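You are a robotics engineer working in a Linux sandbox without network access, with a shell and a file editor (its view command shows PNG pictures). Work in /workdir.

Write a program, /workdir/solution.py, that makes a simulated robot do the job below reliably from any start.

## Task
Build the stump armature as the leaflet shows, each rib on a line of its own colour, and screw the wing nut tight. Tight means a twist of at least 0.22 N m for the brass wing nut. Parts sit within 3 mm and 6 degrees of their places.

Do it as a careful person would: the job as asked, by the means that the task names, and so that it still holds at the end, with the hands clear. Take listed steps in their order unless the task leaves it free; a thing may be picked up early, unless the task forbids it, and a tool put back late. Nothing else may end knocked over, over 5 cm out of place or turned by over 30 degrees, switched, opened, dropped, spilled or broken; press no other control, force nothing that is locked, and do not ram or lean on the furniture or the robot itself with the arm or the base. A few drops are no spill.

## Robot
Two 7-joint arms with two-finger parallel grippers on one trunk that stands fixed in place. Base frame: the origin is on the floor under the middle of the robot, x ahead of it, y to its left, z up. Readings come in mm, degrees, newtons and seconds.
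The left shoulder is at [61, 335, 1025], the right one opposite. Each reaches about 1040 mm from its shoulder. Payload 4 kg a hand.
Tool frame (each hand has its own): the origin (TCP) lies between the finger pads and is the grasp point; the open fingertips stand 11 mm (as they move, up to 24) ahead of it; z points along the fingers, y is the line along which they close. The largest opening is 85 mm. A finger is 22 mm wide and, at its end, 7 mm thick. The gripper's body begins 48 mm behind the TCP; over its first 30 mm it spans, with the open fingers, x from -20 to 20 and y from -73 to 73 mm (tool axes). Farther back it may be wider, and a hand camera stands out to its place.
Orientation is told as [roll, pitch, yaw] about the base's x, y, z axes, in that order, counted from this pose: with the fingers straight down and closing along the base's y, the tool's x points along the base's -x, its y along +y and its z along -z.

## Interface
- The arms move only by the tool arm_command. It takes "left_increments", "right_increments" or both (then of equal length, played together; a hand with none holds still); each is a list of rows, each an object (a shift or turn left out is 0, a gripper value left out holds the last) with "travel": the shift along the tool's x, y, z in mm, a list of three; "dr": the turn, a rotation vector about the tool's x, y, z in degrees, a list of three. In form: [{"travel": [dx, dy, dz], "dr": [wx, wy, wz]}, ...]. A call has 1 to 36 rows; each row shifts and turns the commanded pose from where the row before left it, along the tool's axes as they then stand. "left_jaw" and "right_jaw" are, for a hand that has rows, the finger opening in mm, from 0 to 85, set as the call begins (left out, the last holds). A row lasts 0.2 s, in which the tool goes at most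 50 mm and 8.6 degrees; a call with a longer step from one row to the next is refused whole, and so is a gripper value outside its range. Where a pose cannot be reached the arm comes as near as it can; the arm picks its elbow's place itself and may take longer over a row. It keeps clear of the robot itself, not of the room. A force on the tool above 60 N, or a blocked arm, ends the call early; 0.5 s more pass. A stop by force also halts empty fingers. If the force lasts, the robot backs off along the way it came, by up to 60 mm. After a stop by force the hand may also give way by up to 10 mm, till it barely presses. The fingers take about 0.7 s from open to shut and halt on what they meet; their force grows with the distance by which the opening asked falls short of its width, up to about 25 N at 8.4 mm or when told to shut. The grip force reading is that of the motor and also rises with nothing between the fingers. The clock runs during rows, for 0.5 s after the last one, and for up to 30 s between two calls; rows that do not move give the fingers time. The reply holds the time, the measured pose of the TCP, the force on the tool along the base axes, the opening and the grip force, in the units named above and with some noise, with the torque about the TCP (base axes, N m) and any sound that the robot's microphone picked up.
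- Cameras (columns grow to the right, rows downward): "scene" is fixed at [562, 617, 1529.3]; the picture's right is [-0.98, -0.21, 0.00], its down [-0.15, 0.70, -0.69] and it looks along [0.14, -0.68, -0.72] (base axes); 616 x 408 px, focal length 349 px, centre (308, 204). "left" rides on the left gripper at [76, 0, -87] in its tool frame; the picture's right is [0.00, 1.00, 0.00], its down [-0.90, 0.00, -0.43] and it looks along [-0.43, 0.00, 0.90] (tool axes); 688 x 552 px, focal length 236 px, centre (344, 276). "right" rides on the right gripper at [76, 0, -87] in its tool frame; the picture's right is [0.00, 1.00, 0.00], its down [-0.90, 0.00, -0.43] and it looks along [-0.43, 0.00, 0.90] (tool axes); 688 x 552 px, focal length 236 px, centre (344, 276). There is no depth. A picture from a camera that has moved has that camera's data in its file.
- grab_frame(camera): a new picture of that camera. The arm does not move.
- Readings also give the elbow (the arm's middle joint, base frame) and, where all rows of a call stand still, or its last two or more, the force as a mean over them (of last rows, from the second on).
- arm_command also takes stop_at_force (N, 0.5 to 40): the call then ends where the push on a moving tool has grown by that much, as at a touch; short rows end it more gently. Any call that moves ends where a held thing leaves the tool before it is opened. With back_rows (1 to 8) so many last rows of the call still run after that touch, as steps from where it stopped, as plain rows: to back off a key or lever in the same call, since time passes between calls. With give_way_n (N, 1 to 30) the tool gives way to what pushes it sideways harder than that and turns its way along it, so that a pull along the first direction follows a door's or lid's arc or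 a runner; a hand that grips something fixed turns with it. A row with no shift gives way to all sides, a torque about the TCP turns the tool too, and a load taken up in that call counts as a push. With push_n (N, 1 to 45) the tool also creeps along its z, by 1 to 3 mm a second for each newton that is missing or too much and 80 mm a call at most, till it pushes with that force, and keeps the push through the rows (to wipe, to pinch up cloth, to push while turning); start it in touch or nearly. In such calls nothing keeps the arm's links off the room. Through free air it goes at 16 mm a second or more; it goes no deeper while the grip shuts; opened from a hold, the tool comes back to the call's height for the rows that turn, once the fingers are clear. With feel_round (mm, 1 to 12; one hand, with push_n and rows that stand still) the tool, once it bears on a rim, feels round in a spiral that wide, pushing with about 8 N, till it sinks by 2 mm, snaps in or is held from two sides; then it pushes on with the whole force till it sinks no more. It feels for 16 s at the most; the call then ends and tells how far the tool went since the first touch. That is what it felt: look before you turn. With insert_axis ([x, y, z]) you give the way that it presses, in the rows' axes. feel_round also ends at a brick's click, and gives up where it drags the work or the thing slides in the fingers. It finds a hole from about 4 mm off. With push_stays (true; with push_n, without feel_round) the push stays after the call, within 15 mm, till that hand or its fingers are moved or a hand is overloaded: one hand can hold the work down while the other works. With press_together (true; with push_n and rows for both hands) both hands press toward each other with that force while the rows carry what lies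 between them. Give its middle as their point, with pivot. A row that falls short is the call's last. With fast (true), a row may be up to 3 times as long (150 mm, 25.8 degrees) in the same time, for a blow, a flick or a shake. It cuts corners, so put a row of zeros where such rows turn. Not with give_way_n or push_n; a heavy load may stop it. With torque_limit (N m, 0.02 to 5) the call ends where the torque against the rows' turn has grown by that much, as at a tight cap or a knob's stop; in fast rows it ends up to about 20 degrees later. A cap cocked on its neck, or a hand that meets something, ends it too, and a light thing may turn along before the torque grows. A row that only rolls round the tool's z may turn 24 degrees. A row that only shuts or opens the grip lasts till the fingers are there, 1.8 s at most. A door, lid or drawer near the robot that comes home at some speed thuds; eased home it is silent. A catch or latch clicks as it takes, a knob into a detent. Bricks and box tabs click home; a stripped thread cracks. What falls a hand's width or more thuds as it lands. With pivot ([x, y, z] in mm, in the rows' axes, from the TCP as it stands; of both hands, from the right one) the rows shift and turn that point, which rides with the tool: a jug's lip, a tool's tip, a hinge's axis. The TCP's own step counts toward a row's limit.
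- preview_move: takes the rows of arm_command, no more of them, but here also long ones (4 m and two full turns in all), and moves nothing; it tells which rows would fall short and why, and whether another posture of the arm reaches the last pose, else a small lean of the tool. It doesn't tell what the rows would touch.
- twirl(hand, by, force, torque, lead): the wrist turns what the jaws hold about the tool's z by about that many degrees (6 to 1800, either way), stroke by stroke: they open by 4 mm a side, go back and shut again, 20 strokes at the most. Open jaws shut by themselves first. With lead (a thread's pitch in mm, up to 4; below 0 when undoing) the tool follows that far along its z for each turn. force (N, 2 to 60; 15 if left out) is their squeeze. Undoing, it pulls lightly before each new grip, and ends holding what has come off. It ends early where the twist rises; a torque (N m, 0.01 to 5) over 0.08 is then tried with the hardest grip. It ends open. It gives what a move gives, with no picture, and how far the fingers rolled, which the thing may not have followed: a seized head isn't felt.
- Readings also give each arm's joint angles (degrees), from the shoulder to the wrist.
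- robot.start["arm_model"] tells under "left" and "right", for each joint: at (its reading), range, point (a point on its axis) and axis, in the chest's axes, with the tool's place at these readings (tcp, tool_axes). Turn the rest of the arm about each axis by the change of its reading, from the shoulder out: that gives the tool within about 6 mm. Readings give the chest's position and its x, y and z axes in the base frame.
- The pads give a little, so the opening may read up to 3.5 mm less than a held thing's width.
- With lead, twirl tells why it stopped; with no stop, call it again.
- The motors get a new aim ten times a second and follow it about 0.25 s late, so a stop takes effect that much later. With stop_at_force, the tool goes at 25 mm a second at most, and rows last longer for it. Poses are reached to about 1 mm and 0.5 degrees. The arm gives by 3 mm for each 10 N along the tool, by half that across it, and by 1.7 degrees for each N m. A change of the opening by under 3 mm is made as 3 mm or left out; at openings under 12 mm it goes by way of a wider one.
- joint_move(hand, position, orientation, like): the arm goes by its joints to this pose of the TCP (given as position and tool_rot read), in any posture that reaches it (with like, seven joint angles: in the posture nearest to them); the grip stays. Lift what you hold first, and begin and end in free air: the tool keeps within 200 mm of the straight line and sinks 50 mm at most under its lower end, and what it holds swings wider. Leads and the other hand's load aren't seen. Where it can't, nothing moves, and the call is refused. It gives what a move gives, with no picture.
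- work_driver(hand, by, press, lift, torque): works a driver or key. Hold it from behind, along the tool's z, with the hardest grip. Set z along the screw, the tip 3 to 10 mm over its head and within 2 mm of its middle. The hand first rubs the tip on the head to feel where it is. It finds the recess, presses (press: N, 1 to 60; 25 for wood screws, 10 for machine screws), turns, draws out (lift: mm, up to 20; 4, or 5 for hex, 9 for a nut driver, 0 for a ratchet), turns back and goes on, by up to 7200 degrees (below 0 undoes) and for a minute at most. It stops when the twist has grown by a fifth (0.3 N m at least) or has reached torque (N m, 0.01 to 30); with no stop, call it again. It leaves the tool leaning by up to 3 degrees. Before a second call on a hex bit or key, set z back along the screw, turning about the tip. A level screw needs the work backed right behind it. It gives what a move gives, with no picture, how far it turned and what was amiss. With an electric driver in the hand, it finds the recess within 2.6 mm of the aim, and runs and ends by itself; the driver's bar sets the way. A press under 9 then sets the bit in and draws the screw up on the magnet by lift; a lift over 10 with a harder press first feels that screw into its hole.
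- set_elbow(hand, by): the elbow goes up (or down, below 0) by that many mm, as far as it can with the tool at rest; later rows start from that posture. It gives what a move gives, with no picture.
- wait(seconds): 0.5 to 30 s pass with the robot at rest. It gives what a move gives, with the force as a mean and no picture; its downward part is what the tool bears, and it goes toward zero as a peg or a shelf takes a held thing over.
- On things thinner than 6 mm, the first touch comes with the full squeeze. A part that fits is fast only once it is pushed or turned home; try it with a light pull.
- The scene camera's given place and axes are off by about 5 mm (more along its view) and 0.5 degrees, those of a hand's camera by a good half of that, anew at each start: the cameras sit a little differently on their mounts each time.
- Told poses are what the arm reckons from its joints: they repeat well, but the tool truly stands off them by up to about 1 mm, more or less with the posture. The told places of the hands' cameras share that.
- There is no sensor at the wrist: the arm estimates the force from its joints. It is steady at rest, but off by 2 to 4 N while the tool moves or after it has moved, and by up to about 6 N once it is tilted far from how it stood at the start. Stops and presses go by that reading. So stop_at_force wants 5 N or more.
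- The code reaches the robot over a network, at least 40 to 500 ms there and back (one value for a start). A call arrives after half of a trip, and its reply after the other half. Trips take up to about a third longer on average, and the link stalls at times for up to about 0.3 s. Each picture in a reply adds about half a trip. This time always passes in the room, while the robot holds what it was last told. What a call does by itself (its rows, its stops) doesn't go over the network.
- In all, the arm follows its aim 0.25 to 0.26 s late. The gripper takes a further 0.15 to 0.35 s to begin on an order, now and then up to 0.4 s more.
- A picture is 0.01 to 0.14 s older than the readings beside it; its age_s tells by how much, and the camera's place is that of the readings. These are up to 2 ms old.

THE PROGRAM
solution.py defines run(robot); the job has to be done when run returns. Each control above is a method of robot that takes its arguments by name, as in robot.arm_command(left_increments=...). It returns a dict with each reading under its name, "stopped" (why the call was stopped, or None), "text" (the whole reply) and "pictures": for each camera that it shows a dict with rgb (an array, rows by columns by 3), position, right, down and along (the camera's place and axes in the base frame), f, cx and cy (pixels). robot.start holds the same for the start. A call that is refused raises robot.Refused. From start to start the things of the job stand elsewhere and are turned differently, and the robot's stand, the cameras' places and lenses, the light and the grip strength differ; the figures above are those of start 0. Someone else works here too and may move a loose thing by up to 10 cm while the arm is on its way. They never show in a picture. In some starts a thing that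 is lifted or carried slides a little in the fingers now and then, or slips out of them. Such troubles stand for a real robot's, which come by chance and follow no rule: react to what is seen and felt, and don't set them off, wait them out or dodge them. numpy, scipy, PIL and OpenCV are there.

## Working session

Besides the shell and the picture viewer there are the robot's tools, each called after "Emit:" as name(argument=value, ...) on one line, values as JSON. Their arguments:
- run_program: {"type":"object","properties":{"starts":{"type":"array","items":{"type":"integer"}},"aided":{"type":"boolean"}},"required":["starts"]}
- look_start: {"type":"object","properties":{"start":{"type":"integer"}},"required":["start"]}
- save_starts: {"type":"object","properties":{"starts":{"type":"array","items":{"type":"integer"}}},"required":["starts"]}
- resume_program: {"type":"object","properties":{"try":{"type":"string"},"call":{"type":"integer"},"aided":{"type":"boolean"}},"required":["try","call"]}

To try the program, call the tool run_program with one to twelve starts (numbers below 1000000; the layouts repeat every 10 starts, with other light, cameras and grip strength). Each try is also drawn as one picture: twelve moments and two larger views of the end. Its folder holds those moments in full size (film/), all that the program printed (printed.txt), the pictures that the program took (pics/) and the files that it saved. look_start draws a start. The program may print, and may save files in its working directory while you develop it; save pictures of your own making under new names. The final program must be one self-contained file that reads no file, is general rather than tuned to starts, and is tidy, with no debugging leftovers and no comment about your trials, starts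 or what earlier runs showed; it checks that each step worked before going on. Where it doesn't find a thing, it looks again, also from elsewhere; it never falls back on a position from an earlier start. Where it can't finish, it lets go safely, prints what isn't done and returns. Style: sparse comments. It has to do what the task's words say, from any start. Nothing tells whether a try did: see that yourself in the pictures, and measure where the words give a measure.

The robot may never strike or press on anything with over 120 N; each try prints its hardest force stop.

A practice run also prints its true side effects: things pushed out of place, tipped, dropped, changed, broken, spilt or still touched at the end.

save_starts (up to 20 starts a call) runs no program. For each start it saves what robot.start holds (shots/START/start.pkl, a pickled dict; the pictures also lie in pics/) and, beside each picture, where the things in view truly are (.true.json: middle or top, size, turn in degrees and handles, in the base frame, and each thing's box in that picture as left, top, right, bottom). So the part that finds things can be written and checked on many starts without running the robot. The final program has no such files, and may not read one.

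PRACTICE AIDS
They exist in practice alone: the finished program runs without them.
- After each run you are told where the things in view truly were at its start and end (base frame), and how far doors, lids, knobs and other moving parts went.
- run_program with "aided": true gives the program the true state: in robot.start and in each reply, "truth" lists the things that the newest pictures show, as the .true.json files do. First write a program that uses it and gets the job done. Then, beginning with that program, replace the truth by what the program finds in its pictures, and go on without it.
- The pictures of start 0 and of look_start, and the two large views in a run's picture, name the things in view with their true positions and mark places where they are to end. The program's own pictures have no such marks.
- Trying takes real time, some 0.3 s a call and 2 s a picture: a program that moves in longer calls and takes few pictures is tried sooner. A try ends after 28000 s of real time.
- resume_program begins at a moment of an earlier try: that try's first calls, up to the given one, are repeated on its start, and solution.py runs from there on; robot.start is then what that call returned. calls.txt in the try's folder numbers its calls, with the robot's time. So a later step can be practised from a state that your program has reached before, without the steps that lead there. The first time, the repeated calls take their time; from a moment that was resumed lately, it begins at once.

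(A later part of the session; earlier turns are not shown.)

```bash
cd /workdir; cat -n src/e_find.py; cat src/z_dev.py; cat exp3.py
```

```text
     1	# ---------------------------------------------------------------- finding things
     2	
     3	class Kind:
     4	    """A sort of part.
     5	
     6	    span: its width in the grip; period: the turn after which it looks the same; floor: the height on it that the
     7	    fingers stay above; paint: the points that bear its tint; marks: those of them seen from above; halo: points
     8	    beside it without that tint; rests: the ways it can lie; holds: where it can be gripped to be stood up.
     9	    """
    10	
    11	    def __init__(self, name, count, shape, tint, span, period=None, floor=0.0, paint=None, marks=None, halo=None,
    12	                 sure=1.15, rests=(), holds=()):
    13	        self.name, self.count, self.shape, self.tint = name, count, shape, tint
    14	        self.span, self.period, self.floor = span, period, floor
    15	        self.paint = shape.body if paint is None else paint
    16	        self.marks = self.paint if marks is None else marks
    17	        self.halo, self.sure, self.rests, self.holds = halo, sure, rests, holds
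    18	
    19	
    20	class Thing:
    21	    def __init__(self, kind, p, R):
    22	        self.kind, self.p, self.R = kind, p, R
    23	        self.stray = False
    24	
    25	    @property
    26	    def yaw(self):
    27	        return azimuth(self.R[:, 0])
    28	
    29	    @property
    30	    def middle(self):
    31	        return self.p + self.R @ self.kind.shape.middle
    32	
    33	    @property
    34	    def cloud(self):
    35	        return self.p + np.concatenate([self.kind.shape.points[::3], self.kind.shape.body]) @ self.R.T
    36	
    37	    @property
    38	    def paint(self):
    39	        return self.p + self.kind.paint @ self.R.T
    40	
    41	    @property
    42	    def lean(self):
    43	        return float(np.degrees(np.arccos(np.clip(self.R[2, 2], -1, 1))))
    44	
    45	    def turned(self, R):
    46	        """The same thing with other axes about the same middle."""
    47	        return Thing(self.kind, self.middle - R @ self.kind.shape.middle, R)
    48	
    49	    def on(self, carrier):
    50	        """This thing, given in the frame of something that carries it, in the robot's frame."""
    51	        return Thing(self.kind, carrier.p + carrier.R @ self.p, carrier.R @ self.R)
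    52	
    53	    def within(self, carrier):
    54	        return Thing(self.kind, carrier.R.T @ (self.p - carrier.p), carrier.R.T @ self.R)
    55	
    56	
    57	class Group:
    58	    """Things that make one body, to be fitted like a shape; those not shown only hide the others."""
    59	
    60	    def __init__(self, things, shown=None):
    61	        self.things, self.shown = things, [things[i] for i in shown] if shown else things
    62	
    63	    def edges(self, view, p, R):
    64	        eye, points, tangents = (view.C - p) @ R, [], []
    65	        for thing in self.shown:
    66	            P, T = thing.kind.shape.edges(view, p + R @ thing.p, R @ thing.R)
    67	            points.append(thing.p + P @ thing.R.T)
    68	            tangents.append(T @ thing.R.T)
    69	        P, T = np.concatenate(points), np.concatenate(tangents)
    70	        for thing in self.things:
    71	            shown = ~thing.kind.shape.covers((P - thing.p) @ thing.R, (eye - thing.p) @ thing.R)
    72	            P, T = P[shown], T[shown]
    73	        return P, T
    74	
    75	
    76	def around(p, reach):
    77	    return p[0] - reach, p[0] + reach, p[1] - reach, p[1] + reach
    78	
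    79	
    80	def refine(view, kind, p, R, slack, frame=np.eye(3), reaches=(4, 3, 2, 2)):
    81	    """The best fit near a pose, begun from several turns of the thing about its own axis."""
    82	    turns = {60: range(-30, 30, 10), 180: (-20, -10, 0, 10, 20), 360: (-4, 0, 4)}.get(kind.period, [0])
    83	    axis = kind.shape.middle * [1, 1, 0]
    84	    fits = [fit(kind.shape, [view], p + R @ (axis - rot('z', a) @ axis), R @ rot('z', a), slack, reaches, frame)
    85	            for a in turns]
    86	    return max(fits, key=lambda f: f[2])
    87	
    88	
    89	def spot(view, kind, area, z, yaws=None):
    90	    """The things of a kind that stand in an area, the surest first."""
    91	    poses = [(z, rot('z', a)) for a in yaws or range(0, kind.period or 1, 10)]
    92	    tints = [(view.tints[kind.tint], kind.marks)]
    93	    if kind.halo is not None:
    94	        tints.append((1 - view.tints[kind.tint], kind.halo))
    95	    found = []
    96	    for score, p, R in scan(view, kind.shape, poses, area, tints):
    97	        if score > 0.15:
    98	            p, R, met = refine(view, kind, p, R, [15, 15, 0, 0, 0, 15 if kind.period else 0])
    99	            log('spot', kind.name, p, azimuth(R[:, 0]), score, met)  #DEV
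   100	            if score + met > kind.sure:
   101	                found.append((score + met, Thing(kind, p, R)))
   102	    return [thing for _, thing in sorted(found, key=lambda f: -f[0])]
   103	
   104	
   105	def colour(views, tint, P, blur=0.0):
   106	    """The share of each set of points that falls on a tint, over all the views."""
   107	    hit = seen = 0
   108	    for view in views:
   109	        uv, shade = view.project(P), view.tints[tint] * view.free
   110	        hit += lookup(cv2.GaussianBlur(shade, (0, 0), blur) if blur else shade, uv).mean(-1)
   111	        seen += lookup(view.free, uv).mean(-1)
   112	    return hit / np.maximum(seen, 0.6 * len(views))
   113	
   114	
   115	def glimpse(views, kind, area):
   116	    """Rough poses, the likeliest first, of things of a kind that stand or lie in an area."""
   117	    turns = [rot('z', a) for a in range(0, kind.period or 1, 10)]
   118	    rests = [*kind.rests, *[rot('y', -90), rot('y', 98)] * (kind in RIBS)]
   119	    turns += [rot('z', a) @ rest for rest in rests for a in range(0, 360, 12)]
   120	    poses = [(TABLE + z - (kind.shape.points @ R.T)[:, 2].min(), R) for R in turns for z in (0, 22)]
   121	    hits = [hit for v in views for hit in scan(v, kind.shape, poses, area, [(v.tints[kind.tint], kind.paint)], 3)]
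   122	    best = []
   123	    for score, p, R in sorted(hits, key=lambda hit: -hit[0]):
   124	        thing = Thing(kind, p, R)
   125	        if score > 0.1 and all(norm(thing.middle - other.middle) > 25 for other in best):
   126	            log('glimpse', kind.name, thing.middle, thing.lean, score)  #DEV
   127	            best.append(thing)
   128	    return best[:4]
   129	
   130	
   131	def pin_down(views, rough):
   132	    """The pose of a thing that may lie any way near a rough one, and how sure it is."""
   133	    kind, random = rough.kind, np.random.default_rng(0)
   134	    paint, centre = random.permutation(kind.paint)[:40], kind.paint.mean(0)
   135	    R, c, score = Rot.random(900, random_state=0).as_matrix(), np.tile(rough.paint.mean(0), (900, 1)), np.zeros(900)
   136	    for step in np.geomspace(14, 1, 50):
   137	        Q, d = spin(random.normal(0, step, c.shape)) @ R, c + random.normal(0, step * 0.7, c.shape)
   138	        P = d[:, None] + (paint - centre) @ Q.transpose(0, 2, 1)
   139	        new = colour(views, kind.tint, P, 1.5) * (P[..., 2].min(1) > TABLE - 2)
   140	        better = new > score
   141	        R[better], c[better], score[better] = Q[better], d[better], new[better]
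   142	    ranked, seeds = np.argsort(-score)[:400], []
   143	    for i in ranked:
   144	        if len(seeds) < 20 and all(R[i][:, 2] @ Q[:, 2] < 0.95 for _, Q in seeds):
   145	            seeds.append((c[i], R[i]))
   146	    if (kind.period or 0) > 60:
   147	        seeds = [(p, Q @ rot('x', flip) @ rot('z', roll)) for p, Q in seeds[:720 // kind.period]
   148	                 for flip in (0, 180) for roll in range(0, kind.period, 30)] + seeds
   149	    seeds += [(rough.paint.mean(0) + z * UP, spin(tilt * way(a)) @ rough.R)
   150	              for tilt, z in ((0, 0), (12, 4), (24, 10)) for a in range(0, 360, 60 if tilt else 360)]
   151	
   152	    def fitted(c, R, reaches):
   153	        body = Group([Thing(kind, -centre, np.eye(3))])
   154	        c, R, met = fit(body, views, c, R, [20, 20, 20, 25, 25, 25 * bool(kind.period)], reaches, R)
   155	        thing = Thing(kind, c - R @ centre, R)
   156	        sunk = max(0, TABLE - 2 - thing.cloud[:, 2].min())
   157	        return met + 0.5 * colour(views, kind.tint, thing.paint) - 0.05 * sunk, c, R
   158	
   159	    fits = sorted((fitted(c, R, (7, 4, 3)) for c, R in seeds), key=lambda f: -f[0])
   160	    sure, c, R = max((fitted(c, R, (4, 3, 2, 2)) for _, c, R in fits[:8]), key=lambda f: f[0])
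   161	    return sure, tidied(Thing(kind, c - R @ centre, R))
   162	
   163	
   164	def bore_shows(view, stub):
   165	    """Whether the dark bore of a stub is seen in what was taken to be its top."""
   166	    rim, middle = (lookup(view.light, view.project(stub.p + np.pad(P, ((0, 0), (0, 1)), constant_values=45) @ stub.R.T))
   167	                   for P in (ring(5.8, 12), np.concatenate([ring(r, 12) for r in (0, 1.5, 3)])))
   168	    log('bore', np.median(rim) - middle.min())  #DEV
   169	    return np.median(rim) - middle.min() > 0.35
   170	
   171	
   172	def tidied(thing):
   173	    """The same pose, quite upright if the thing stands on something; where both ends look alike, the upper is the top."""
   174	    kind, R = thing.kind, thing.R
   175	    if kind in (SPACERS, STUBS) and thing.lean > 90:
   176	        R = R @ FLIP
   177	    thing = thing.turned(R if kind.period else pointing(R[:, 2]))
   178	    z = min((TABLE, RACK, DECK) if kind in RIBS else (TABLE, DECK), key=lambda z: abs(z - thing.p[2]))
   179	    if thing.lean < (2 if kind in RIBS else 6) and abs(thing.p[2] - z) < 3:
   180	        return Thing(kind, at(thing.p, z), rot('z', thing.yaw))
   181	    return thing
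   182	
   183	
   184	def nearby(view, thing):
   185	    """A thing that lies any way, moved to where a close view shows it; None if it isn't there."""
   186	    centred = Thing(thing.kind, -thing.kind.shape.middle, np.eye(3))
   187	    middle, _, met = fit(Group([centred]), [view], thing.middle, thing.R, [2, 2, 0.5, 1, 1, 2], (4, 3, 2))
   188	    log('close', middle - thing.middle, met)  #DEV
   189	    show(view, [(thing.kind.shape, thing.p + middle - thing.middle, thing.R)], 'close %.2f' % met)  #DEV
   190	    return Thing(thing.kind, thing.p + middle - thing.middle, thing.R) if met > 0.35 else None
   191	
   192	
   193	def spot_rack(view, area):
   194	    """The ribs in their rack, where all are turned alike."""
   195	    def row(yaw):
   196	        return [(kind, *hit) for kind in RIBS
   197	                for hit in scan(view, kind.shape, [(RACK, rot('z', yaw))], area, [(view.tints[kind.tint], BAND)], 3)]
   198	
   199	    rows = sorted(map(row, range(0, 360, 10)), key=lambda hits: -sum(hit[1] for hit in hits))[:3]
   200	    rows = [[(kind, score, *fit(kind.shape, [view], p, R, FLAT)) for kind, score, p, R in hits] for hits in rows]
   201	    best = max(rows, key=lambda hits: sum(hit[1] + hit[4] for hit in hits))
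   202	    log('rack', *[(np.round(h[2]).tolist(), round(h[1] + h[4], 2)) for h in best])  #DEV
   203	    return [Thing(kind, p, R) for kind, score, p, R, met in best if score + met > 0.9]
   204	
   205	
   206	def spot_base(view):
   207	    marks = [np.array([r * way(a) for a in range(first, 360, 120) for r in (66, 76, 86, 96)]) for first in (0, 60)]
   208	    tints = [(view.tints[name], P) for name, P in zip(('red', 'blue'), marks)]
   209	    for _, p, R in scan(view, LINES, [(DECK, rot('z', a)) for a in range(0, 120, 5)], (560, 840, -280, 70), tints, 1):
   210	        p, R, met = fit(LINES, [view], p, R, [30, 30, 8, 0, 0, 30], (6, 4, 3, 2))
   211	        if met > 0.6:
   212	            return p, R
   213	
   214	
   215	def girth(heights, span):
   216	    return [(z * UP, way(a), span) for z in heights for a in range(0, 180, 30)]
   217	
   218	
   219	BAND = grid(range(25, 36, 2), [0], range(113, 122, 3))
   220	STRIPE = grid(range(24, 37, 4), [0], [*range(32, 99, 6), 112, 116, 120])
   221	RIB_HOLDS = [((22.5, 0, z), way(0), 45) for z in (85, 90, 96)]
   222	RIB_HOLDS += [((x, 0, z), way(90), 9) for x, z in ((30, 108), (16, 92), (34, 85), (16, 48), (34, 45))]
   223	SPACERS = Kind('spacer', 3, SPACER, 'grey', 24, rests=[ON_EDGE], holds=girth([12, 17], 24))
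   224	LARGE_DISC = Kind('large disc', 1, LARGE, 'pale', 25, 60, floor=8.5)
   225	SMALL_DISC = Kind('small disc', 2, SMALL, 'pale', 25, 60, floor=8.5)
   226	CROWN = Kind('cap', 1, CAP, 'green', 27, floor=14)
   227	RIBS = RED_RIB, BLUE_RIB = [Kind(f'{tint} rib', 3, shape, tint, 9, 360, paint=STRIPE, marks=BAND,
   228	                                 rests=[ON_EDGE, ON_EDGE.T], holds=RIB_HOLDS)
   229	                            for tint, shape in (('red', RED), ('blue', BLUE))]
   230	WING_NUT = Kind('wing nut', 1, NUT, 'brass', 41.5, 180, sure=0.9, rests=[rot('x', 101)],
   231	                holds=[(13 * UP, way(0), 41.5), (5 * UP, way(90), 17.5)])
   232	STUBS = Kind('stub', 3, STUB, 'brown', 18.5, halo=np.pad(ring(19, 12), ((0, 0), (0, 1))), rests=[ON_EDGE],
   233	             holds=girth([22, 32], 18.5))
   234	BASE, POST = Kind('base', 1, LINES, None, 0), Kind('rod', 1, ROD, 'grey', 0)
   235	STRIPES = [grid((58, 105), (-6, 6), [0]) @ rot('z', a).T for a in range(0, 360, 60)]
   236	SLOT = grid(range(-14, 96, 6), range(-24, 25, 6), [19])
   237	BOARD = np.array([r * way(a) for r in range(48, 109, 6) for a in range(0, 360, 3)])
   238	
   239	
import pickle,time as _time
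from PIL import Image as _Image
_LOG=open('log.txt','w');_V=[];_IM=[];_T=[0]
def log(*a):
    print('%.0f'%_T[0],*[np.round(x,1).tolist() if isinstance(x,np.ndarray) else round(float(x),2) if isinstance(x,(float,np.floating)) else x for x in a],file=_LOG,flush=True)
def trace(s,what,p,R,opt=None):
    e=unspin(s.R@R.T);_T[0]=s.reply['t']
    log('  ',s.side[0],what,np.round(p,1),'err',s.p-p,e,'F',s.force,'T',s.reply[s.side+'_torque'][2],'w',s.width,s.joints.round().astype(int).tolist(),opt or '',(s.stopped or '')[:75], s.reply.get('sound','') or '')
def keep(v,arm):
    v.n=len(_V);_V.append((arm.side,v.p,v.R,v.width,arm.mount.copy(),arm.wood,_T[0]))
def show(v,items,text,centre=None,size=None):
    sh,p,R=items[0];c=p+R@sh.middle if centre is None else centre
    half=min(250,max(25,.5*v.f*(size or 1.27*norm(sh.points.max(0)-sh.points.min(0)))/max(60,(c-v.C)@v.M[:,2])))
    sc=240/(2*half);x0,y0=np.round(v.project(c)-half)
    M=np.array([[sc,0,-x0*sc+(sc-1)/2],[0,sc,-y0*sc+(sc-1)/2]])
    im=cv2.warpAffine((np.clip(np.clip(v.rgb,0,9)**.7/1.35,0,1)*255).astype(np.uint8),M,(240,240),flags=cv2.INTER_CUBIC)
    for sh,p,R in items:
        P,_=sh.edges(v,p,R)
        for q in np.round(v.project(p+P@R.T)@M[:,:2].T+M[:,2]).astype(int):
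            if 0<=q[0]<240 and 0<=q[1]<240: im[q[1],q[0]]=(0,255,0)
    cv2.putText(im,'%d %s'%(v.n,text),(2,12),0,.42,(255,0,0),1);_IM.append(im)
def dump():
    pickle.dump(_V,open('views.pkl','wb'))
    for j in range(0,len(_IM),32):
        ims=_IM[j:j+32];W=np.zeros((240*((len(ims)+7)//8),240*8,3),np.uint8)
        for k,i in enumerate(ims): W[240*(k//8):240*(k//8+1),240*(k%8):240*(k%8+1)]=i
        _Image.fromarray(W).save('fits%d.jpg'%(j//32),quality=88)
def truth(robot,name,rep=None):
    return [t for t in (rep or robot.start).get('truth',[]) if name in t['name']]
_ST={};RESUME=None
def _pk(t): return (t.kind.name,t.p,t.R)
def _up(t): return Thing(next(k for k in [*globals().values()] if isinstance(k,Kind) and k.name==t[0]),t[1],t[2])
def skip(job,n):
    if RESUME and n<RESUME['n']: return True
    _ST[n]=dict(n=n,t=_T[0],arms={a.side:(a.mount,a.wood,a.aim,a.aim_R) for a in (job.left,job.right)},base=job.base and _pk(job.base),slots=[_pk(t) for t in job.slots],loose=[_pk(t) for t in job.loose],built=[_pk(t) for t in job.built],busy=job.busy.side)
    pickle.dump(_ST,open('states.pkl','wb'));log('STEP',n)
def resume(job):
    if not RESUME: return False
    for a in (job.left,job.right): a.mount,a.wood=RESUME['arms'][a.side][:2]
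    job.base,job.slots,job.loose,job.built,job.busy=_up(RESUME['base']),[_up(t) for t in RESUME.get('slots',[])],[_up(t) for t in RESUME['loose']],[_up(t) for t in RESUME['built']],getattr(job,RESUME['busy'])
    return True

import random
_play=Arm.play;DROP=[None];TR=[[]];PDROP={'spacer':.3,'large disc':.2,'small disc':.2,'cap':.3,'red rib':.4,'blue rib':.4,'wing nut':.7,'stub':.4}
def play(self,poses,jaw=None,**o):
    if DROP[0] is not None and self.held and len(poses)>3 and not o:
        k=min(DROP[0],len(poses)-2);DROP[0]=None
        _play(self,poses[:k-1]);h=self.held;self.held=None
        _play(self,poses[k-1:k+2],self.width+14);log('DROP',h.kind.name,k,h.on(self).p)
        self.held=h;_play(self,[(self.aim,self.aim_R)],0)
    return _play(self,poses,jaw,**o)
Arm.play=play
_look=Arm.look
def look(self):
    class P:
        def __init__(s,r): s.r=r
        def grab_frame(s,**k):
            r=s.r.grab_frame(**k);TR.append(r.get('truth',[]));return r
    r=self.robot;self.robot=P(r)
    try: return _look(self)
    finally: self.robot=r
Arm.look=look
_fetch=Job.fetch;DONE=set()
def fetch(self,arm,kind,grasps):
    _fetch(self,arm,kind,grasps)
    if len(self.built) not in DONE:
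        DONE.add(len(self.built))
        if random.random()<PDROP[kind.name]: DROP[0]=random.randint(4,15)
Job.fetch=fetch
_hunt=Job.hunt
def hunt(self,arm,kind,lost):
    t=None
    try: t=_hunt(self,arm,kind,lost);return t
    finally:
        key={'cap':'crown'}.get(kind.name,kind.name.split()[0])
        c=[x for T in TR[-3:] for x in T if key in x['name']]
        log('HUNTED',kind.name,t and t.middle,t and t.lean,'truth',sorted({tuple(x['centre']) for x in c},key=lambda p:norm(np.array(p)-t.middle) if t else 0)[:1 if t else 4])
        pickle.dump(TR,open('truths.pkl','wb'))
Job.hunt=hunt
```

```bash
cd /workdir; sed -n 1,400p src/j_job.py
```

```text
# ---------------------------------------------------------------- what is where

class Bench:
    """The two arms, and what they have seen: the base, the parts built on it and those that lie loose."""

    LOOKOUTS = {'left': [(620, 220, 10), (780, 240, 35), (620, 40, 25)],
                'right': [(560, -340, 10), (680, -410, 20), (620, -150, 25)]}
    AREAS = {'left': (505, 1000, -20, 470), 'right': (505, 900, -620, -200)}
    TOURS = {'left': [(620, 130), (790, 130), (620, 330), (790, 330), (780, -90), (570, -90)],
             'right': [(600, -300), (780, -300), (570, -90), (780, -90), (600, -500), (780, -500), (660, 70)]}
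    KINDS = {'left': (SPACERS, LARGE_DISC, SMALL_DISC, CROWN), 'right': (WING_NUT, STUBS, *RIBS)}

    def __init__(self, robot):
        self.robot = robot
        self.left, self.right = Arm(robot, 'left'), Arm(robot, 'right')
        self.busy, self.base, self.slots, self.loose = self.right, None, [], []
        self.built = [Thing(kind, np.zeros(3), np.eye(3)) for kind in (BASE, POST)]

    def park(self, arm):
        p, R = np.array([500.0, 380 * arm.sign, 1060]), tool(0, 10)
        if arm.aim[2] < 1040:
            arm.go(arm.eased(at(arm.aim, 1060), arm.aim_R))
        if self.base and norm(at(arm.aim - self.base.p, 0)) < 250:
            arm.go((arm.aim + p) / 2)
        arm.jump(p, R)

    def lookouts(self, arm):
        for x, y, tilt in self.LOOKOUTS[arm.side]:
            arm.travel(np.array([x, y, 1000.0]), tool(0, tilt), jaw=85)
            yield arm.look()

    def round_views(self, arm, p):
        """Views of a place from three sides, from as low as the things round it allow."""
        cloud, az, views = self.obstacles(p), arm.facing(p), []
        z = cloud[np.linalg.norm(at(p, 0) - cloud * [1, 1, 0], axis=1) < 240, 2].max(initial=max(p[2], TABLE + 70)) + 45
        for turn, reach in ((180, 100), (-70 * arm.sign, 85), (70 * arm.sign, 85)):
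            eye = at(p, z) + reach * way(az + turn) - 45 * way(az)
            arm.travel(*arm.eased(eye, tool(az, 12)), z if views else 1000, jaw=85)
            views.append(arm.look())
        return views

    def learn_base(self, arm):
        """Find the base and, from several sides of it, how the camera sits on the hand."""
        for view in self.lookouts(arm):
            if seen := spot_base(view):
                break
        else:
            raise Failed('the base was not found')
        (p, R), views, az = seen, [view], arm.facing(seen[0])
        for turn, tilt, back in ((-40 * arm.sign, 35, 70), (0, 25, 110), (40 * arm.sign, 45, 60)):
            arm.travel(at(p, 990) - back * way(az + turn), tool(az + turn, tilt))
            views.append(arm.look())
        p, R, _ = fit(LINES, views, at(p, DECK), R, [30, 30, 0, 0, 0, 30], (8, 5, 3, 2), arm=arm)
        p, R, met = fit(LINES, views, p, R, [30, 30, 2, 0, 0, 30], (8, 6, 4, 3, 2, 2), arm=arm, pads=True)
        if met < 0.6:
            raise Again('the base was not seen clearly')
        self.base = Thing(BASE, p, R)
        log('base', p, self.base.yaw, met, arm.mount)  #DEV
        self.note(arm, view, self.KINDS[arm.side])

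    def sight(self, arm, view, *added):
        """Measure anew where the base stands, behind any part just added; False if the view doesn't show it."""
        view = view.past([arm.held.on(arm).cloud] if arm.held else [])
        body = Group([*self.built, *added], range(len(self.built)))

        def fitted(p, yaw):
            return fit(body, [view], at(p, DECK), rot('z', yaw), [5, 5, 1, 0, 0, 1.5], (6, 4, 3, 2, 2))

        fits, yaw = [fitted(self.base.p, self.base.yaw)], self.base.yaw
        if fits[0][2] < 0.7:
            fits += [fitted(fits[0][0], yaw + turn) for turn in (-18, -12, -7, -3, 3, 7, 12, 18)]
            if seen := spot_base(view):
                fits.append(fitted(seen[0], yaw + wrap(azimuth(seen[1][:, 0]) - yaw, 120)))
        p, R, met = max(fits, key=lambda f: f[2])
        log('sight', p, p - self.base.p, wrap(azimuth(R[:, 0]) - self.base.yaw), met)  #DEV
        show(view, [(body, p, R)], 'sight %.2f' % met, centre=p + 70 * UP, size=260)  #DEV
        if met > 0.55:
            self.base = Thing(BASE, p, R)
        return met > 0.55

    def overlooks(self, arm, *added):
        """Views of the armature from above."""
        az = arm.facing(self.base.p)
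        tilt = 55 if arm is self.left else 25
        for turn, back, z in ((0, 57, 985), (-25 * arm.sign, 130, 1030), (25 * arm.sign, 100, 1030)):
            z += 60 * bool(arm.held)
            arm.travel(at(self.base.p, z) - back * way(az + turn), tool(az + turn, tilt), z,
                       jaw=None if arm.held else 70)
            view = arm.look()
            if self.sight(arm, view, *added):
                yield view

    def overlook(self, arm):
        if not (view := next(self.overlooks(arm), None)):
            raise Failed('the base was lost from sight')
        return view

    def inspect(self, arm, part, slack):
        """Where a part that was just built in is seen to be, and the view that shows it."""
        for view in self.overlooks(arm, part):
            if seen := self.measure(view, part, slack):
                return seen, view
        arm.lose(part.on(self.base), 'is not in its place')

    def measure(self, view, part, slack):
        """Where a part of the armature is seen to be, in the frame of the base; None if it isn't there."""
        due, others = part.on(self.base), [t for t in self.built if t is not part]
        body = Group([t.within(part) for t in [part] + others], shown=[0])
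        p, R, met = fit(body, [view], due.p, due.R, slack, (5, 3, 2, 2), due.R)
        log('placed', part.kind.name, due.R.T @ (p - due.p), due.R.T @ unspin(R @ due.R.T), met)  #DEV
        show(view, [(body, p, R)], 'placed %.2f' % met, centre=due.middle, size=120)  #DEV
        return Thing(part.kind, p, R).within(self.base) if met > 0.5 else None

    def square(self, view):
        """Measure how far the parts on the rod are turned against the lines of the base."""
        base, slack = self.base, [0.5, 0.5, 0, 0, 0, 4]
        lines, parts = (fit(Group(self.built, shown), [view], base.p, base.R, slack, (4, 3, 2, 2))[1]
                        for shown in ([0], range(2, len(self.built))))
        self.base = Thing(BASE, base.p, lines)
        self.built[2:] = [t.on(Thing(None, np.zeros(3), lines.T @ parts)) for t in self.built[2:]]
        log('square', wrap(self.base.yaw - base.yaw), self.skew)  #DEV

    @property
    def skew(self):
        return np.mean([wrap(t.yaw, 60) for t in self.built if t.kind.period == 60])

    def note(self, arm, view, kinds):
        """Add the things of these kinds that stand in a view to the list of loose things."""
        area = self.AREAS[arm.side]
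        seen = [thing for kind in kinds if kind not in RIBS for thing in spot(view, kind, area, TABLE)]
        if set(kinds) & set(RIBS):
            ribs = spot_rack(view, area)
            seen += ribs
            self.slots += [rib for rib in ribs if all(norm(rib.p - slot.p) > 10 for slot in self.slots)]
        self.loose = seen + [old for old in self.loose if all(norm(old.middle - new.middle) > 15 for new in seen)]

    def hunt(self, arm, kind, lost):
        """Search for a thing that may lie any way, first where it was lost."""
        known = [t for t in self.loose + [t.on(self.base) for t in self.built] if t.kind.tint == kind.tint]
        blanks = [t.paint for t in known] + [self.base.p + P @ self.base.R.T for P in STRIPES if kind in RIBS]

        def best(place, guesses, search):
            views = [view.past(blanks) for view in self.round_views(arm, place)]
            x0, *rest = around(place, 170)
            guesses = guesses + (glimpse(views, kind, (max(x0, 495), *rest)) if search else [])
            finds = [pin_down(views, guess) for guess in guesses]
            for sure, t in finds: log('pinned', kind.name, t.middle, t.lean, sure); show(views[0], [(kind.shape, t.p, t.R)], 'hunt %.2f' % sure)  #DEV
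            return max((f for f in finds if all(norm(f[1].middle - t.middle) > 12 for t in known)),
                       key=lambda f: f[0], default=(0, None))

        finds = []
        places = [at(p, TABLE) for p in ([lost.middle] if lost else []) + self.TOURS[arm.side]]
        for n, place in enumerate(places):
            sure, thing = best(place, [lost] if lost and n == 0 else [], True)
            if sure > 0.65 and (sure < 1.2 or norm(at(thing.middle - place, 0)) > 50):
                sure, thing = best(thing.middle, [thing], False)
            finds.append((sure, thing))
            if sure > 1.15:
                break
        sure, thing = max(finds, key=lambda f: f[0])
        if sure < 0.9:
            raise Failed(f'a {kind.name} is missing')
        thing.stray = True
        return thing

    def find(self, arm, kind):
        """All the things of a kind that are still to be built in."""
        due = kind.count - sum(t.kind is kind for t in self.built)
        lost, arm.lost = arm.lost, None
        views = iter(()) if lost else self.lookouts(arm)
        while len(things := [t for t in self.loose if t.kind is kind]) < due:
            if view := next(views, None):
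                self.note(arm, view, [kind])
            else:
                self.loose.append(self.hunt(arm, kind, lost))
        return things

    def obstacles(self, near, but=None, reach=280):
        things = [t for t in self.loose if t is not but] + [t.on(self.base) for t in self.built[1:]]
        cloud = np.concatenate([t.cloud for t in things] + [self.base.p + BOARD]
                               + [slot.p + SLOT @ slot.R.T for slot in self.slots])
        return cloud[np.linalg.norm((cloud - near)[:, :2], axis=1) < reach]

    def cost(self, arm, p, R, opening, obstacles):
        """How awkward a pose of the hand is, for the arm and for the things round it."""
        tips, body = headroom(p, R, opening)
        gap = min(clearance(p, R, opening, obstacles), body - 2)
        return arm.strain(p, R) + max(0, 12 - gap) ** 2 / 16 + 100 * (min(gap, tips) < 1)


# ---------------------------------------------------------------- taking and carrying

class Handler(Bench):
    def standing(self, arm, kind):
        """The things of a kind that stand ready; one that lies is stood up first, or left for last if hemmed in."""
        for _ in range(10):
            things = self.find(arm, kind)
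            fallen = [t for t in things if t.lean > 20 and kind.holds]
            upright = [t for t in things if t not in fallen]
            if not any(self.stand_up(arm, thing) for thing in fallen):
                if upright:
                    return upright
                self.drag(arm, next(t for t in self.loose if t.kind is kind))
        raise Failed(f'a fallen {kind.name} could not be stood up')

    def choose(self, arm, kind, grasps):
        """The easiest of the grasps of any loose thing of a kind, as its cost, the thing and the hand's pose."""
        choices = []
        for thing in self.standing(arm, kind):
            obstacles = self.obstacles(thing.p, thing)
            for p, R in grasps(thing):
                off = abs(wrap(azimuth(R[:, 0]) - arm.facing(p)))
                cost = self.cost(arm, p, R, kind.span + 13, obstacles) + off / 60 + norm(p - self.base.p) / 15
                choices.append((cost - 50 * thing.stray, thing, p, R))
        return min(choices, key=lambda c: c[0])

    def hover(self, arm, p, R, opening):
        """Come down from above to a pose, in a posture that suits it."""
        above = arm.eased(at(p, max(p[2], 915 if arm is self.left else 975)), R)
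        arm.travel(*above, 985, jaw=opening)
        if norm(at(p - self.base.p, 0)) > 190:
            arm.jump(*above)
        elif norm(arm.p - above[0]) > 6 or norm(unspin(arm.R @ above[1].T)) > 5:
            arm.go(above := arm.eased(at(p, 1050), R))
            arm.jump(*above)
        arm.go((p, R))

    def fetch(self, arm, kind, grasps):
        """Look closely at a thing of a kind, and take it."""
        cost, thing, p, R = self.choose(arm, kind, grasps)
        log('fetch', kind.name, thing.p, azimuth(R[:, 0]), cost)  #DEV
        self.hover(arm, p + 38 * UP - 22 * R[:, 2], R, max(50, kind.span + 13))
        self.loose.remove(thing)
        if thing.lean < 1:
            view = arm.look()
            seen = spot(view, kind, around(thing.p, 10), thing.p[2], [thing.yaw] if kind in RIBS else None)
            if not seen:
                arm.lose(thing, 'is not where it was')
            thing, stray = seen[0], thing.stray
            show(view, [(kind.shape, thing.p, thing.R)], 'pre')  #DEV
            if stray and kind is STUBS and bore_shows(view, thing):
                self.loose.append(thing.turned(thing.R @ FLIP))
                raise Again('a stub stands on its head')
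        self.take(arm, thing, *min(grasps(thing), key=lambda g: norm(unspin(g[1] @ R.T))), kind.span)

    def take(self, arm, thing, p, R, span):
        up, opening = unit(UP - R[:, 1] * R[2, 1]), span + 13
        above = p + 30 * up
        arm.go(*[(at(above, arm.aim[2]), R)] * (norm(at(above - arm.aim, 0)) > 24), (above, R), jaw=opening)
        if not arm.go(p, stop_at_force=8) and norm(arm.p - p) < 3:
            arm.go(arm.p + up)
        reached = norm(arm.p - p) < 4.5
        if reached:
            arm.grip(0)
        if not reached or abs(arm.width - span) > 4.5:
            arm.grip(opening)
            arm.go(arm.aim + 50 * up)
            arm.lose(thing, 'was not gripped')
        offset = arm.R.T @ (thing.p - arm.p) * [1, 0, 1] + R.T @ (thing.p - p) * [0, 1, 0]
        arm.held, arm.taken = Thing(thing.kind, offset, R.T @ thing.R), thing

    def in_hand(self, arm, view):
        """See how the held thing sits in the fingers now."""
        kind, was = arm.held.kind, arm.held.on(arm)
        pads = Thing(None, arm.p + 12 * arm.R[:, 2], rot('z', azimuth(arm.R[:, 1]) - 90))
        body, fits = Group([was.within(pads)]), []
        for drop in (0, 6, 12, 18):
            p, R, met = fit(body, [view], pads.p - drop * UP, pads.R, [1.5, 1, 20, 2, 10, 2], (6, 4, 3, 2, 2), pads.R)
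            now = was.within(pads).on(Thing(None, p, R))
            tint = lookup(view.tints[kind.tint], view.project(now.p + kind.marks @ now.R.T)).mean()
            fits.append((met + 0.5 * tint + 0.05 * (drop == 0), met, now))
        _, met, now = max(fits, key=lambda f: f[0])
        log('held', kind.name, pads.R.T @ (now.p - was.p), pads.R.T @ unspin(now.R @ was.R.T), met, [int(f[0] * 100) for f in fits])  #DEV
        show(view, [(kind.shape, now.p, now.R)], 'held %.2f' % met, centre=arm.p, size=110)  #DEV
        if met > 0.5:
            arm.held = now.within(arm)

    def crossing(self, arm, p, R):
        """The two ends of a level way to over a pose, no higher than the things between ask."""
        obstacles = self.obstacles((arm.aim + p) / 2, reach=450)
        tree, load = cKDTree(obstacles), arm.held.cloud

        def room(q, Q):
            cloud = q + load @ Q.T
            return min(clearance(q, Q, arm.width, obstacles), *headroom(q, Q, arm.width),
                       tree.query(cloud)[0].min(), cloud[:, 2].min() - TABLE)

        for z in arm.aim[2] + np.arange(55, 300, 25):
            ends = arm.eased(at(arm.aim, z), arm.aim_R), arm.eased(at(p, z), R)
            if all(room(*pose) > 12 for pose in arm.between(*ends[0], *ends[1], 20, 10)):
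                break
        return ends

    def circle(self, arm, p, R, radial):
        """Carry round the armature, at the height of the pose, to that pose; radial: the hand turns along."""
        centre, stops = at(self.base.p, p[2]), [arm.aim + 25 * UP, arm.eased(at(arm.aim, p[2]), arm.aim_R)]
        first, last = (arm.bearing(azimuth(q - centre), centre) for q in (arm.aim, p))
        ribs = [t.on(self.base).yaw for t in self.built if t.kind in RIBS]
        for a in np.linspace(first, last, int(abs(last - first) / 8) + 2)[:-1]:
            passing = min([abs(wrap(a - yaw)) for yaw in ribs] + [90])
            radius = max(norm(p - centre), np.interp(passing, [16, 45], [138, 100]) if radial else 140)
            stops.append(arm.eased(centre + radius * way(a), rot('z', (a - last) * radial) @ R))
        arm.go(*stops, arm.eased(p, R), turn=8.4)

    def holds(self, arm, thing, obstacles):
        """The ways to grip a thing as it lies, each as its cost, the hand's pose and the width between the pads."""
        body = thing.cloud
        for (point, across, span), side, tilt in product(thing.kind.holds, (1, -1), range(-60, 61, 15)):
            y, tip = side * thing.R @ across, tip_reach(span)
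            up = unit(UP - y * y[2])
            R = np.array([np.cross(up, y), y, -up]).T @ rot('y', tilt)
            options = []
            for lift in np.arange(0, 14, 1.5) if abs(y[2]) < 0.8 else ():
                p = thing.p + thing.R @ point - (tip - 10) * R[:, 2] + lift * up
                on_pads, off_table = abs(lift * up @ R).max() < 10, headroom(p, R, span + 13)
                if on_pads and off_table[0] > 1.5 and off_table[1] > 4 and clearance(p, R, span + 13, body) > 1:
                    cost = self.cost(arm, p, R, span + 13, obstacles) + arm.strain(*arm.eased(p + 60 * UP, R)) / 2
                    options.append((cost + lift / 1.5 + 10 * abs(y[2]), p, R, span))
            yield from sorted(options, key=lambda o: o[0])[:1]

    def free_place(self, arm, near):
        """A bare part of the table, well within reach."""
        tree = cKDTree(self.obstacles(near, reach=1e4)[:, :2])
        arm.travel(np.array([520.0, 370 * arm.sign, 1000]), tool(0, 20), jaw=85)
        view = arm.look()
        patch, busy = grid(range(-55, 56, 4), range(-40, 41, 4), [0]), view.steep.max(0)

        def cost(p):
            clutter = np.mean(lookup(np.maximum(busy, 1 - view.free), view.project(p + patch), 1.0) > 0.5)
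            return 200 * clutter + max(0, 110 - tree.query(p[:2])[0]) / 4 + norm(p - near) / 60

        return min(grid(range(575, 636, 20), arm.sign * np.arange(200, 561, 20), [TABLE]), key=cost)

    def settings(self, arm, held, place, span):
        """The ways to set a held thing down at a place, on its foot or else on its side, with their costs."""
        kind, az, obstacles = held.kind, arm.facing(place), self.obstacles(place)
        turns = [(abs(a) / 30 * (kind in RIBS), rot('z', az + a))
                 for a in (range(-90, 91, 15) if kind in RIBS else range(0, 360, 15))]
        turns += [(60, rot('z', az + a) @ rest @ rot('z', roll)) for rest in kind.rests for a in (0, 180)
                  for roll in range(0, 360, kind.period or 30)]
        for penalty, R in turns:
            low = (kind.shape.points @ R.T)[:, 2].min()
            goal, Q = Thing(kind, at(place - R @ kind.shape.middle, TABLE - low), R), R @ held.R.T
            p = goal.p - Q @ held.p
            if Q[2, 2] < 0.1 and abs(Q[2, 1]) < 0.1 and (fall := max(0, 1.5 - headroom(p, Q, span)[0])) < 8:
                cost = self.cost(arm, p + (fall + 0.1) * UP, Q, span + 13, obstacles)
                if cost < 100:
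                    yield cost + penalty + 3 * Q[2, 2] + 2 * fall + min(30, arm.strain(*arm.raised(p, Q)) / 2), goal

    def sort_ends(self, arm, stub):
        """A lying stub with its bored end as its foot, going by a close look at one end."""
        obstacles, looks = self.obstacles(stub.middle, stub), []
        for end, z in product((stub, stub.turned(stub.R @ FLIP)), range(60, 160, 20)):
            az = azimuth(end.R[:, 2])
            p, R = stub.middle + z * (way(az) + UP) - 10 * UP, tool(az, 0)
            looks.append((self.cost(arm, p, R, 85, obstacles) + z / 5 - 40 * end.R[2, 2], end, p, R))
        _, end, p, R = min(looks, key=lambda look: look[0])
        self.hover(arm, p, R, 85)
        view = arm.look()
        self.loose.remove(stub)
        seen = nearby(view, end) or arm.lose(stub, 'is not where it was')
        self.loose.append(seen.turned(seen.R @ FLIP) if bore_shows(view, seen) else seen)
        return self.loose[-1]

    def stand_up(self, arm, fallen):
        """Set a fallen thing on its foot, or so that this can be done next; False if that is too awkward."""
        if fallen.kind is STUBS and fallen.lean < 160:
            fallen = self.sort_ends(arm, fallen)
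        kind, obstacles, plans = fallen.kind, self.obstacles(fallen.middle, fallen), []
        twins = [fallen] + [fallen.turned(fallen.R @ FLIP)] * (kind is SPACERS)
        holds = [(t, *hold) for t in twins for hold in self.holds(arm, t, obstacles) if hold[0] < 100]
        place = holds and self.free_place(arm, fallen.middle)
        for thing, cost, p, R, span in sorted(holds, key=lambda hold: hold[1]):
            if all(cost < plan[0] for plan in plans):
                plans += [(cost + more, thing, p, R, span, goal)
                          for more, goal in self.settings(arm, thing.within(Thing(None, p, R)), place, span)]
        if not plans:
            return False
        cost, thing, p, R, span, goal = min(plans, key=lambda plan: plan[0])
        log('stand up', kind.name, thing.middle, thing.lean, 'cost', cost, p, R[:, 2], R[:, 0], 'to', goal.p, goal.yaw, goal.lean)  #DEV
        self.hover(arm, p + 45 * UP, R, span + 13)
        self.loose.remove(fallen)
        seen = nearby(arm.look(), thing) or arm.lose(thing, 'is not where it was')
        self.take(arm, seen, p + seen.p - thing.p, R, span)
        self.set_down(arm, goal)
        return True

    def drag(self, arm, thing):
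        """Draw a thing that cannot be gripped into the open, under the fingertips."""
        obstacles, cloud, centre = self.obstacles(thing.middle, thing), thing.cloud, thing.paint.mean(0)
        tree = cKDTree(obstacles[:, :2])

        def room(shift):
            gaps = [np.minimum(tree.query((cloud + k * shift)[:, :2])[0], 30).mean() for k in (0.3, 0.6, 1)]
            return sum(gaps) - max(0, 530 - (cloud + shift)[:, 0].min()) - (centre + shift)[0] / 30

        shift = max((60 * way(a) for a in range(0, 360, 15)), key=room)
        top = at(centre, cloud[np.argsort(np.linalg.norm((cloud - centre)[:, :2], axis=1))[:20], 2].max())
        poses = [(top - 24 * R[:, 2], R) for R in (tool(a, tilt) for a in range(0, 360, 15) for tilt in (0, 15, 30))]
```

```bash
cd /workdir; sed -n 400,730p src/j_job.py
```

```text
        poses = [(top - 24 * R[:, 2], R) for R in (tool(a, tilt) for a in range(0, 360, 15) for tilt in (0, 15, 30))]
        p, R = min(poses, key=lambda o: sum(self.cost(arm, o[0] + d, o[1], 12, obstacles) for d in (0, shift)) + 20 * o[1][2, 2])
        log('drag', thing.kind.name, thing.middle, shift, p, R[:, 2], self.cost(arm, p, R, 12, obstacles))  #DEV
        self.hover(arm, p + 70 * UP, R, 12)
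        if arm.probe(p - 12 * UP, 5, 25):
            arm.go(arm.aim + shift, step=4, push_n=8)
        arm.go(arm.aim + 60 * UP)
        self.loose.remove(thing)
        arm.lost = Thing(thing.kind, thing.p + shift, thing.R)

    def set_down(self, arm, goal):
        """Carry low to over the goal, turn the hand there and put the thing down."""
        p, R = arm.holding(goal)
        ends = self.crossing(arm, p, rot('z', arm.facing(p) - arm.facing(arm.aim)) @ arm.aim_R)
        arm.go(*ends, arm.raised(p, ends[1][1]))
        arm.jump(*arm.raised(p, R))
        arm.go((p + 25 * UP, R))
        if arm.probe(p - 10 * UP, 5, 35) and arm.p[2] > p[2] + 3:
            arm.probe(p - 10 * UP, 7, 35)
        log('down', arm.held.on(arm).p - goal.p)  #DEV
        arm.grip(min(85, arm.width + 18))
        arm.go(arm.aim + 4 * UP - 35 * arm.aim_R[:, 2], arm.aim + 70 * UP - 50 * arm.aim_R[:, 2])
        goal.stray = True
        self.loose.append(goal)


# ---------------------------------------------------------------- the steps

class Job(Handler):
    LEAN = 55

    def hub_grasps(self, thing):
        for az in range(30, 390, 60) if thing.kind.period else range(0, 360, 10):
            for tilt in (self.LEAN, 40)[:1 + thing.stray]:
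                R = thing.R @ tool(az, tilt)
                if abs(wrap(azimuth(R[:, 0]) - self.left.facing(thing.p))) < 95 + 40 * thing.stray:
                    yield thing.p + thing.R @ ((thing.kind.floor + 24) * UP - 12 * way(az)), R

    def above_rod(self, arm, R, z):
        """The pose near the axes R that holds the thing upright over the rod, its flats turned to the rod's."""
        held = R @ arm.held.R
        held = spin(np.cross(held[:, 2], UP) * 57.3) @ held
        turn = wrap(self.base.yaw - azimuth(held[:, 0]), 60) if arm.held.kind.period == 60 else 0
        return arm.holding(Thing(arm.held.kind, at(self.base.p, z), rot('z', azimuth(held[:, 0]) + turn)))

    def over_rod(self, arm, R):
        """Bring the held thing low to the side of the base, then up and over the tip of the rod."""
        p, Q = self.above_rod(arm, R, TIP + 20)
        aside = p + [0, 160 * arm.sign, 0]
        arm.go(*self.crossing(arm, aside, Q), (aside, Q))
        self.line_up(arm, R)

    def line_up(self, arm, R):
        view = arm.look()
        self.in_hand(arm, view)
        if not self.sight(arm, view):
            self.overlook(arm)
        arm.go(self.above_rod(arm, R, TIP + 20))
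        self.in_hand(arm, arm.look())
        arm.settle(*self.above_rod(arm, R, TIP + 5))

    def stack(self, kind, level):
        arm, part = self.left, Thing(kind, level * UP, np.eye(3))
        self.fetch(arm, kind, self.hub_grasps)
        try:
            self.thread_on(arm, level)
        except Again:
            if arm.held or norm(at(arm.lost.p - self.base.p, 0)) > 15:
                raise
        arm.grip(kind.span + 20)
        arm.go(arm.aim + 6 * UP, arm.aim + 14 * UP - 45 * way(azimuth(arm.R[:, 0])))
        seen, _ = self.inspect(arm, part, [2, 2, 0, 0, 0, 10 * bool(kind.period)])
        arm.lost = None
        self.built.append(Thing(kind, part.p, seen.R))

    def thread_on(self, arm, level):
        R = tool(arm.facing(self.base.p), self.LEAN)
        self.over_rod(arm, R)
        for n in range(7):
            arm.probe(arm.aim - (arm.held.on(arm).p[2] - DECK - level + 8) * UP, 12, 16)
            short = arm.held.on(arm).p[2] - DECK - level
            log('seat', short, arm.held.on(arm).p - self.base.p)  #DEV
            if 2.5 < short < 20:
                self.in_hand(arm, arm.look())
                short = arm.held.on(arm).p[2] - DECK - level
            if short < 2.5:
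                return
            if n % 3 < 2:
                arm.feel(-UP, 12, 5)
            else:
                arm.go(arm.aim + (TIP + 20 - arm.held.on(arm).p[2]) * UP)
                self.line_up(arm, R)
        raise Again(f'the {arm.held.kind.name} did not go down the rod')

    def rib_grasps(self, rib):
        yield rib.p + rib.R @ [38, 0, 111], rib.R @ tool(0, 12)

    def slide_in(self, kind, line):
        arm, slot = self.right, line + self.skew

        def rib(r, z):
            return Thing(kind, r * way(slot) + z * UP, rot('z', slot)).on(self.base)

        def push(z):
            """Slide the rib in, then rock the hand so that the foot gets home as well as the top."""
            arm.probe(arm.holding(rib(21, z))[0], 7, 16)
            now = arm.held.on(arm).within(self.base).p
            log('deck', z, 'in', now @ rot('z', slot))  #DEV
            if now @ way(slot) > 28:
                return False
            pads, turn = arm.aim + 12 * arm.aim_R[:, 2], spin(4 * arm.held.on(arm).R[:, 1])
            arm.go((pads + turn @ (arm.aim - pads), turn @ arm.aim_R), turn=1.5)
            return True

        self.fetch(arm, kind, self.rib_grasps)
        self.circle(arm, *arm.holding(rib(62, 46)), radial=True)
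        for lift in (0.6, 1.3, 0.1, 0.6):
            self.sight(arm, arm.look())
            arm.go(arm.holding(rib(60, 22)))
            if not arm.probe(arm.holding(rib(60, -12))[0], 6, 34):
                raise Again('a rib did not meet the base')
            z = arm.held.on(arm).p[2] - self.base.p[2] + lift
            arm.settle(*arm.holding(rib(56, z)))
            if push(z):
                break
            arm.go(arm.holding(rib(62, z)), arm.holding(rib(62, 46)))
        else:
            raise Again('a rib did not go into its slots')
        for tries in range(3, -1, -1):
            arm.grip(22)
            arm.go(arm.aim + 50 * UP)
            aimed = self.base
            seen, view = self.inspect(arm, rib(24, 0).within(aimed), [8, 3, 0, 1, 3, 3])
            self.square(view)
            if norm(seen.p) < 25.6 and abs(self.skew) < 1.6 or not tries:
                return self.built.append(Thing(kind, 24 * way(line + self.skew), rot('z', line + self.skew)))
            self.base = aimed
            thing = rib(max(24, norm(seen.p) - 1), 0)
            p, R = next(self.rib_grasps(thing))
            arm.travel(p + 45 * UP, R, 975, jaw=22)
            self.take(arm, thing, p, R, kind.span)
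            slot -= self.skew
            arm.go(arm.holding(rib(norm(thing.within(aimed).p), 0.3)))
            push(0.3)

    def nut_grasps(self, nut):
        for az in (-90, 90):
            yield nut.p + 25 * nut.R[:, 2], nut.R @ tool(az, 0)

    def start_nut(self):
        arm = self.right
        self.fetch(arm, WING_NUT, self.nut_grasps)
        R = tool(arm.facing(self.base.p) + 100, 0)
        self.over_rod(arm, R)
        for _ in range(4):
            arm.probe(arm.aim - 18 * UP, 5, 18)
            if arm.held.on(arm).p[2] > TIP - 1.2:
                arm.feel(-UP, 6, 4)
            log('nut down', arm.held.on(arm).p - self.base.p)  #DEV
            arm.roll(180, 12)
            low = arm.p[2]
            if arm.probe(arm.aim + 10 * UP, 6) and arm.p[2] < low + 3:
                return arm.grip(56)
            arm.go(arm.aim + 20 * UP, self.above_rod(arm, R, TIP + 20))
            self.line_up(arm, R)
        raise Again('the wing nut did not take the thread')

    def tighten(self):
        """Half turns with the hub between the fingers, which bear on the wings; small steps once it is seated."""
        arm, idle, twists, seated = self.right, [], [0], False
        first, yaw = arm.facing(self.base.p) + 100, self.base.yaw

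        def turned():
            return (first - azimuth(arm.aim_R[:, 0]) + 60) % 360 - 60

        def nudged():
            arm.roll(3, 1.5, rest=2)
            return arm.twist

        arm.go((at(self.base.p, TIP + 23), tool(azimuth(arm.R[:, 0]) + 90, 0)))
        for _ in range(45):
            if seated:
                twists.append(np.mean([nudged() for _ in range(4)]) - np.median(idle or [0]))
                self.sight(arm, arm.look())
                log('twist', twists[-1], np.median(idle or [0]), wrap(self.base.yaw - yaw))  #DEV
                if max(np.mean(twists[-2:]), twists[-1] - 0.15) > (0.25 if wrap(yaw - self.base.yaw) > 4 else 0.33):
                    break
                seated = twists[-1] > 0.1
            else:
                seated = not arm.roll(max(10, 180 - turned()), 9, jaw=0, torque_limit=0.3)
                idle += [arm.twist] * (not seated)
            if not 12 < arm.width < 30:
                raise Failed('the wing nut is not between the fingers')
            if turned() > (215 if seated else 170):
                arm.roll(-186, 22, jaw=54, sink=0.6 * (arm.aim[2] > TIP + 16))
                if seated:
                    arm.roll(6, 3, jaw=0)
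        else:
            raise Failed('the wing nut did not get tight')
        arm.grip(54)
        nut = Thing(WING_NUT, 154.5 * UP, rot('z', azimuth(arm.R[:, 0]) + 28 - self.base.yaw))
        if not (seen := self.measure(arm.look(), nut, [1, 1, 6, 0, 0, 20])) or seen.p[2] > 156.5:
            print('The wing nut is tight, but was not seen down on the cap.')
        arm.go(arm.aim + 30 * UP)
        self.built.append(seen or nut)
        view = self.overlook(arm)
        self.built = [t.kind in RIBS and self.measure(view, t, [2, 4, 0, 1, 1, 4]) or t for t in self.built]

    def push_on(self, n):
        arm, rib = self.right, [t for t in self.built if t.kind is BLUE_RIB][n]

        def seat():
            return Thing(STUBS, PIN_FOOT, PIN_AXES).on(rib.on(self.base))

        def grasps(tilt, stub):
            for turn in range(0, 360, 15):
                R = stub.R @ tool(turn, tilt)
                yield stub.p + 32 * stub.R[:, 2] - 10 * R[:, 2], R

        def best(tilt):
            cost, R = min(((self.cost(arm, p, R, 30, obstacles) + arm.strain(p + 30 * axis, R), R)
                           for p, R in grasps(tilt, seat())), key=lambda c: c[0])
            return cost + self.choose(arm, STUBS, lambda stub: grasps(tilt, stub))[0], tilt, R

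        def stub(out):
            turned = R @ arm.held.R
            return arm.holding(Thing(STUBS, seat().p + out * axis, spin(np.cross(turned[:, 2], axis) * 57.3) @ turned))

        def short():
            log('stub in', arm.held.on(arm).within(seat()).p)  #DEV
            return (arm.held.on(arm).p - seat().p) @ axis

        axis, obstacles = seat().R[:, 2], self.obstacles(seat().p)
        cost, tilt, R = min(map(best, range(0, 61, 10)), key=lambda c: c[0])
        log('stub plan', cost, tilt, azimuth(R[:, 0]), R[:, 2])  #DEV
        self.fetch(arm, STUBS, lambda stub: grasps(tilt, stub))
        self.circle(arm, *stub(48), radial=False)
        for _ in range(4):
            view = arm.look()
            self.in_hand(arm, view)
            self.sight(arm, view)
            arm.settle(*stub(25))
            arm.probe(stub(-6)[0], 8, 31)
            if short() > 14:
                arm.feel(-axis, 10, 4)
            if 1.5 < short() < 14:
                arm.probe(arm.aim - (short() + 6) * axis, 16, 20)
            if short() < 3.5:
                break
            arm.go(arm.aim + (48 - short()) * axis)
        else:
            raise Again('a stub did not go onto its pin')
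        arm.grip(32)
        arm.go(arm.aim - 40 * arm.aim_R[:, 2])
        self.built.append(self.inspect(arm, seat().within(self.base), [3, 3, 10, 3, 3, 0])[0])

    def steps(self):
        for arm in (self.right, self.left):
            yield arm, self.learn_base, arm
        for level, disc in ((0, LARGE_DISC), (44, SMALL_DISC), (88, SMALL_DISC)):
            yield self.left, self.stack, SPACERS, level
            yield self.left, self.stack, disc, level + 20
        side = self.right.bearing(-70, self.base.p)
        for kind, first in zip(RIBS, (0, 60)):
            for line in sorted(range(first, 360, 120),
                               key=lambda a: -abs(self.right.bearing(self.base.yaw + a, self.base.p) - side)):
                yield self.right, self.slide_in, kind, line
        yield self.left, self.stack, CROWN, 124
        yield self.right, self.start_nut
        yield self.right, self.tighten
        for n in range(3):
            yield self.right, self.push_on, n

    def attempt(self, step, *args):
        for _ in range(8):
            try:
                return step(*args)
            except Again as trouble:
                log('AGAIN', trouble)  #DEV
                print(f'Trying again: {trouble}.')
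            if self.busy.held:
                self.set_down(self.busy, self.busy.taken)
        raise Failed('a step kept going wrong')

    def build(self):
        resume(self) or [self.park(arm) for arm in (self.left, self.right)]  #DEV
#FIN        self.park(self.left)
#FIN        self.park(self.right)
        for n, (arm, step, *args) in enumerate(self.steps()):  #DEV
#FIN        for arm, step, *args in self.steps():
            if skip(self, n): continue  #DEV
            if arm is not self.busy:
                self.park(self.busy)
                self.busy = arm
                if step != self.learn_base:
                    self.overlook(arm)
            self.attempt(step, *args)
        self.park(self.busy)

    def give_up(self, trouble):
        """Tell what is left to do, put back what the hand holds and get clear."""
        arm, kinds = self.busy, [*self.KINDS['left'], *self.KINDS['right']]
        left = [f'{n} x {kind.name}' for kind in kinds if (n := kind.count - sum(t.kind is kind for t in self.built))]
        print(f'Stopped: {trouble}. Not built in: {", ".join(left) or "nothing"}.')
        with suppress(Failed, self.robot.Refused):
            if arm.held:
                self.set_down(arm, arm.taken)
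        with suppress(Failed, self.robot.Refused):
            arm.grip(min(85, arm.width + 20))
            self.park(arm)


def run(robot):
    job = Job(robot)
    try:
        job.build()
    except (ValueError, TypeError, AttributeError, IndexError, KeyError, NameError):  #DEV
        import traceback; traceback.print_exc(file=_LOG); print('BUG')  #DEV
    except (Failed, robot.Refused) as trouble:
        import traceback; traceback.print_exc(file=_LOG)  #DEV
        job.give_up(trouble)
    finally:  #DEV
        dump()  #DEV
```

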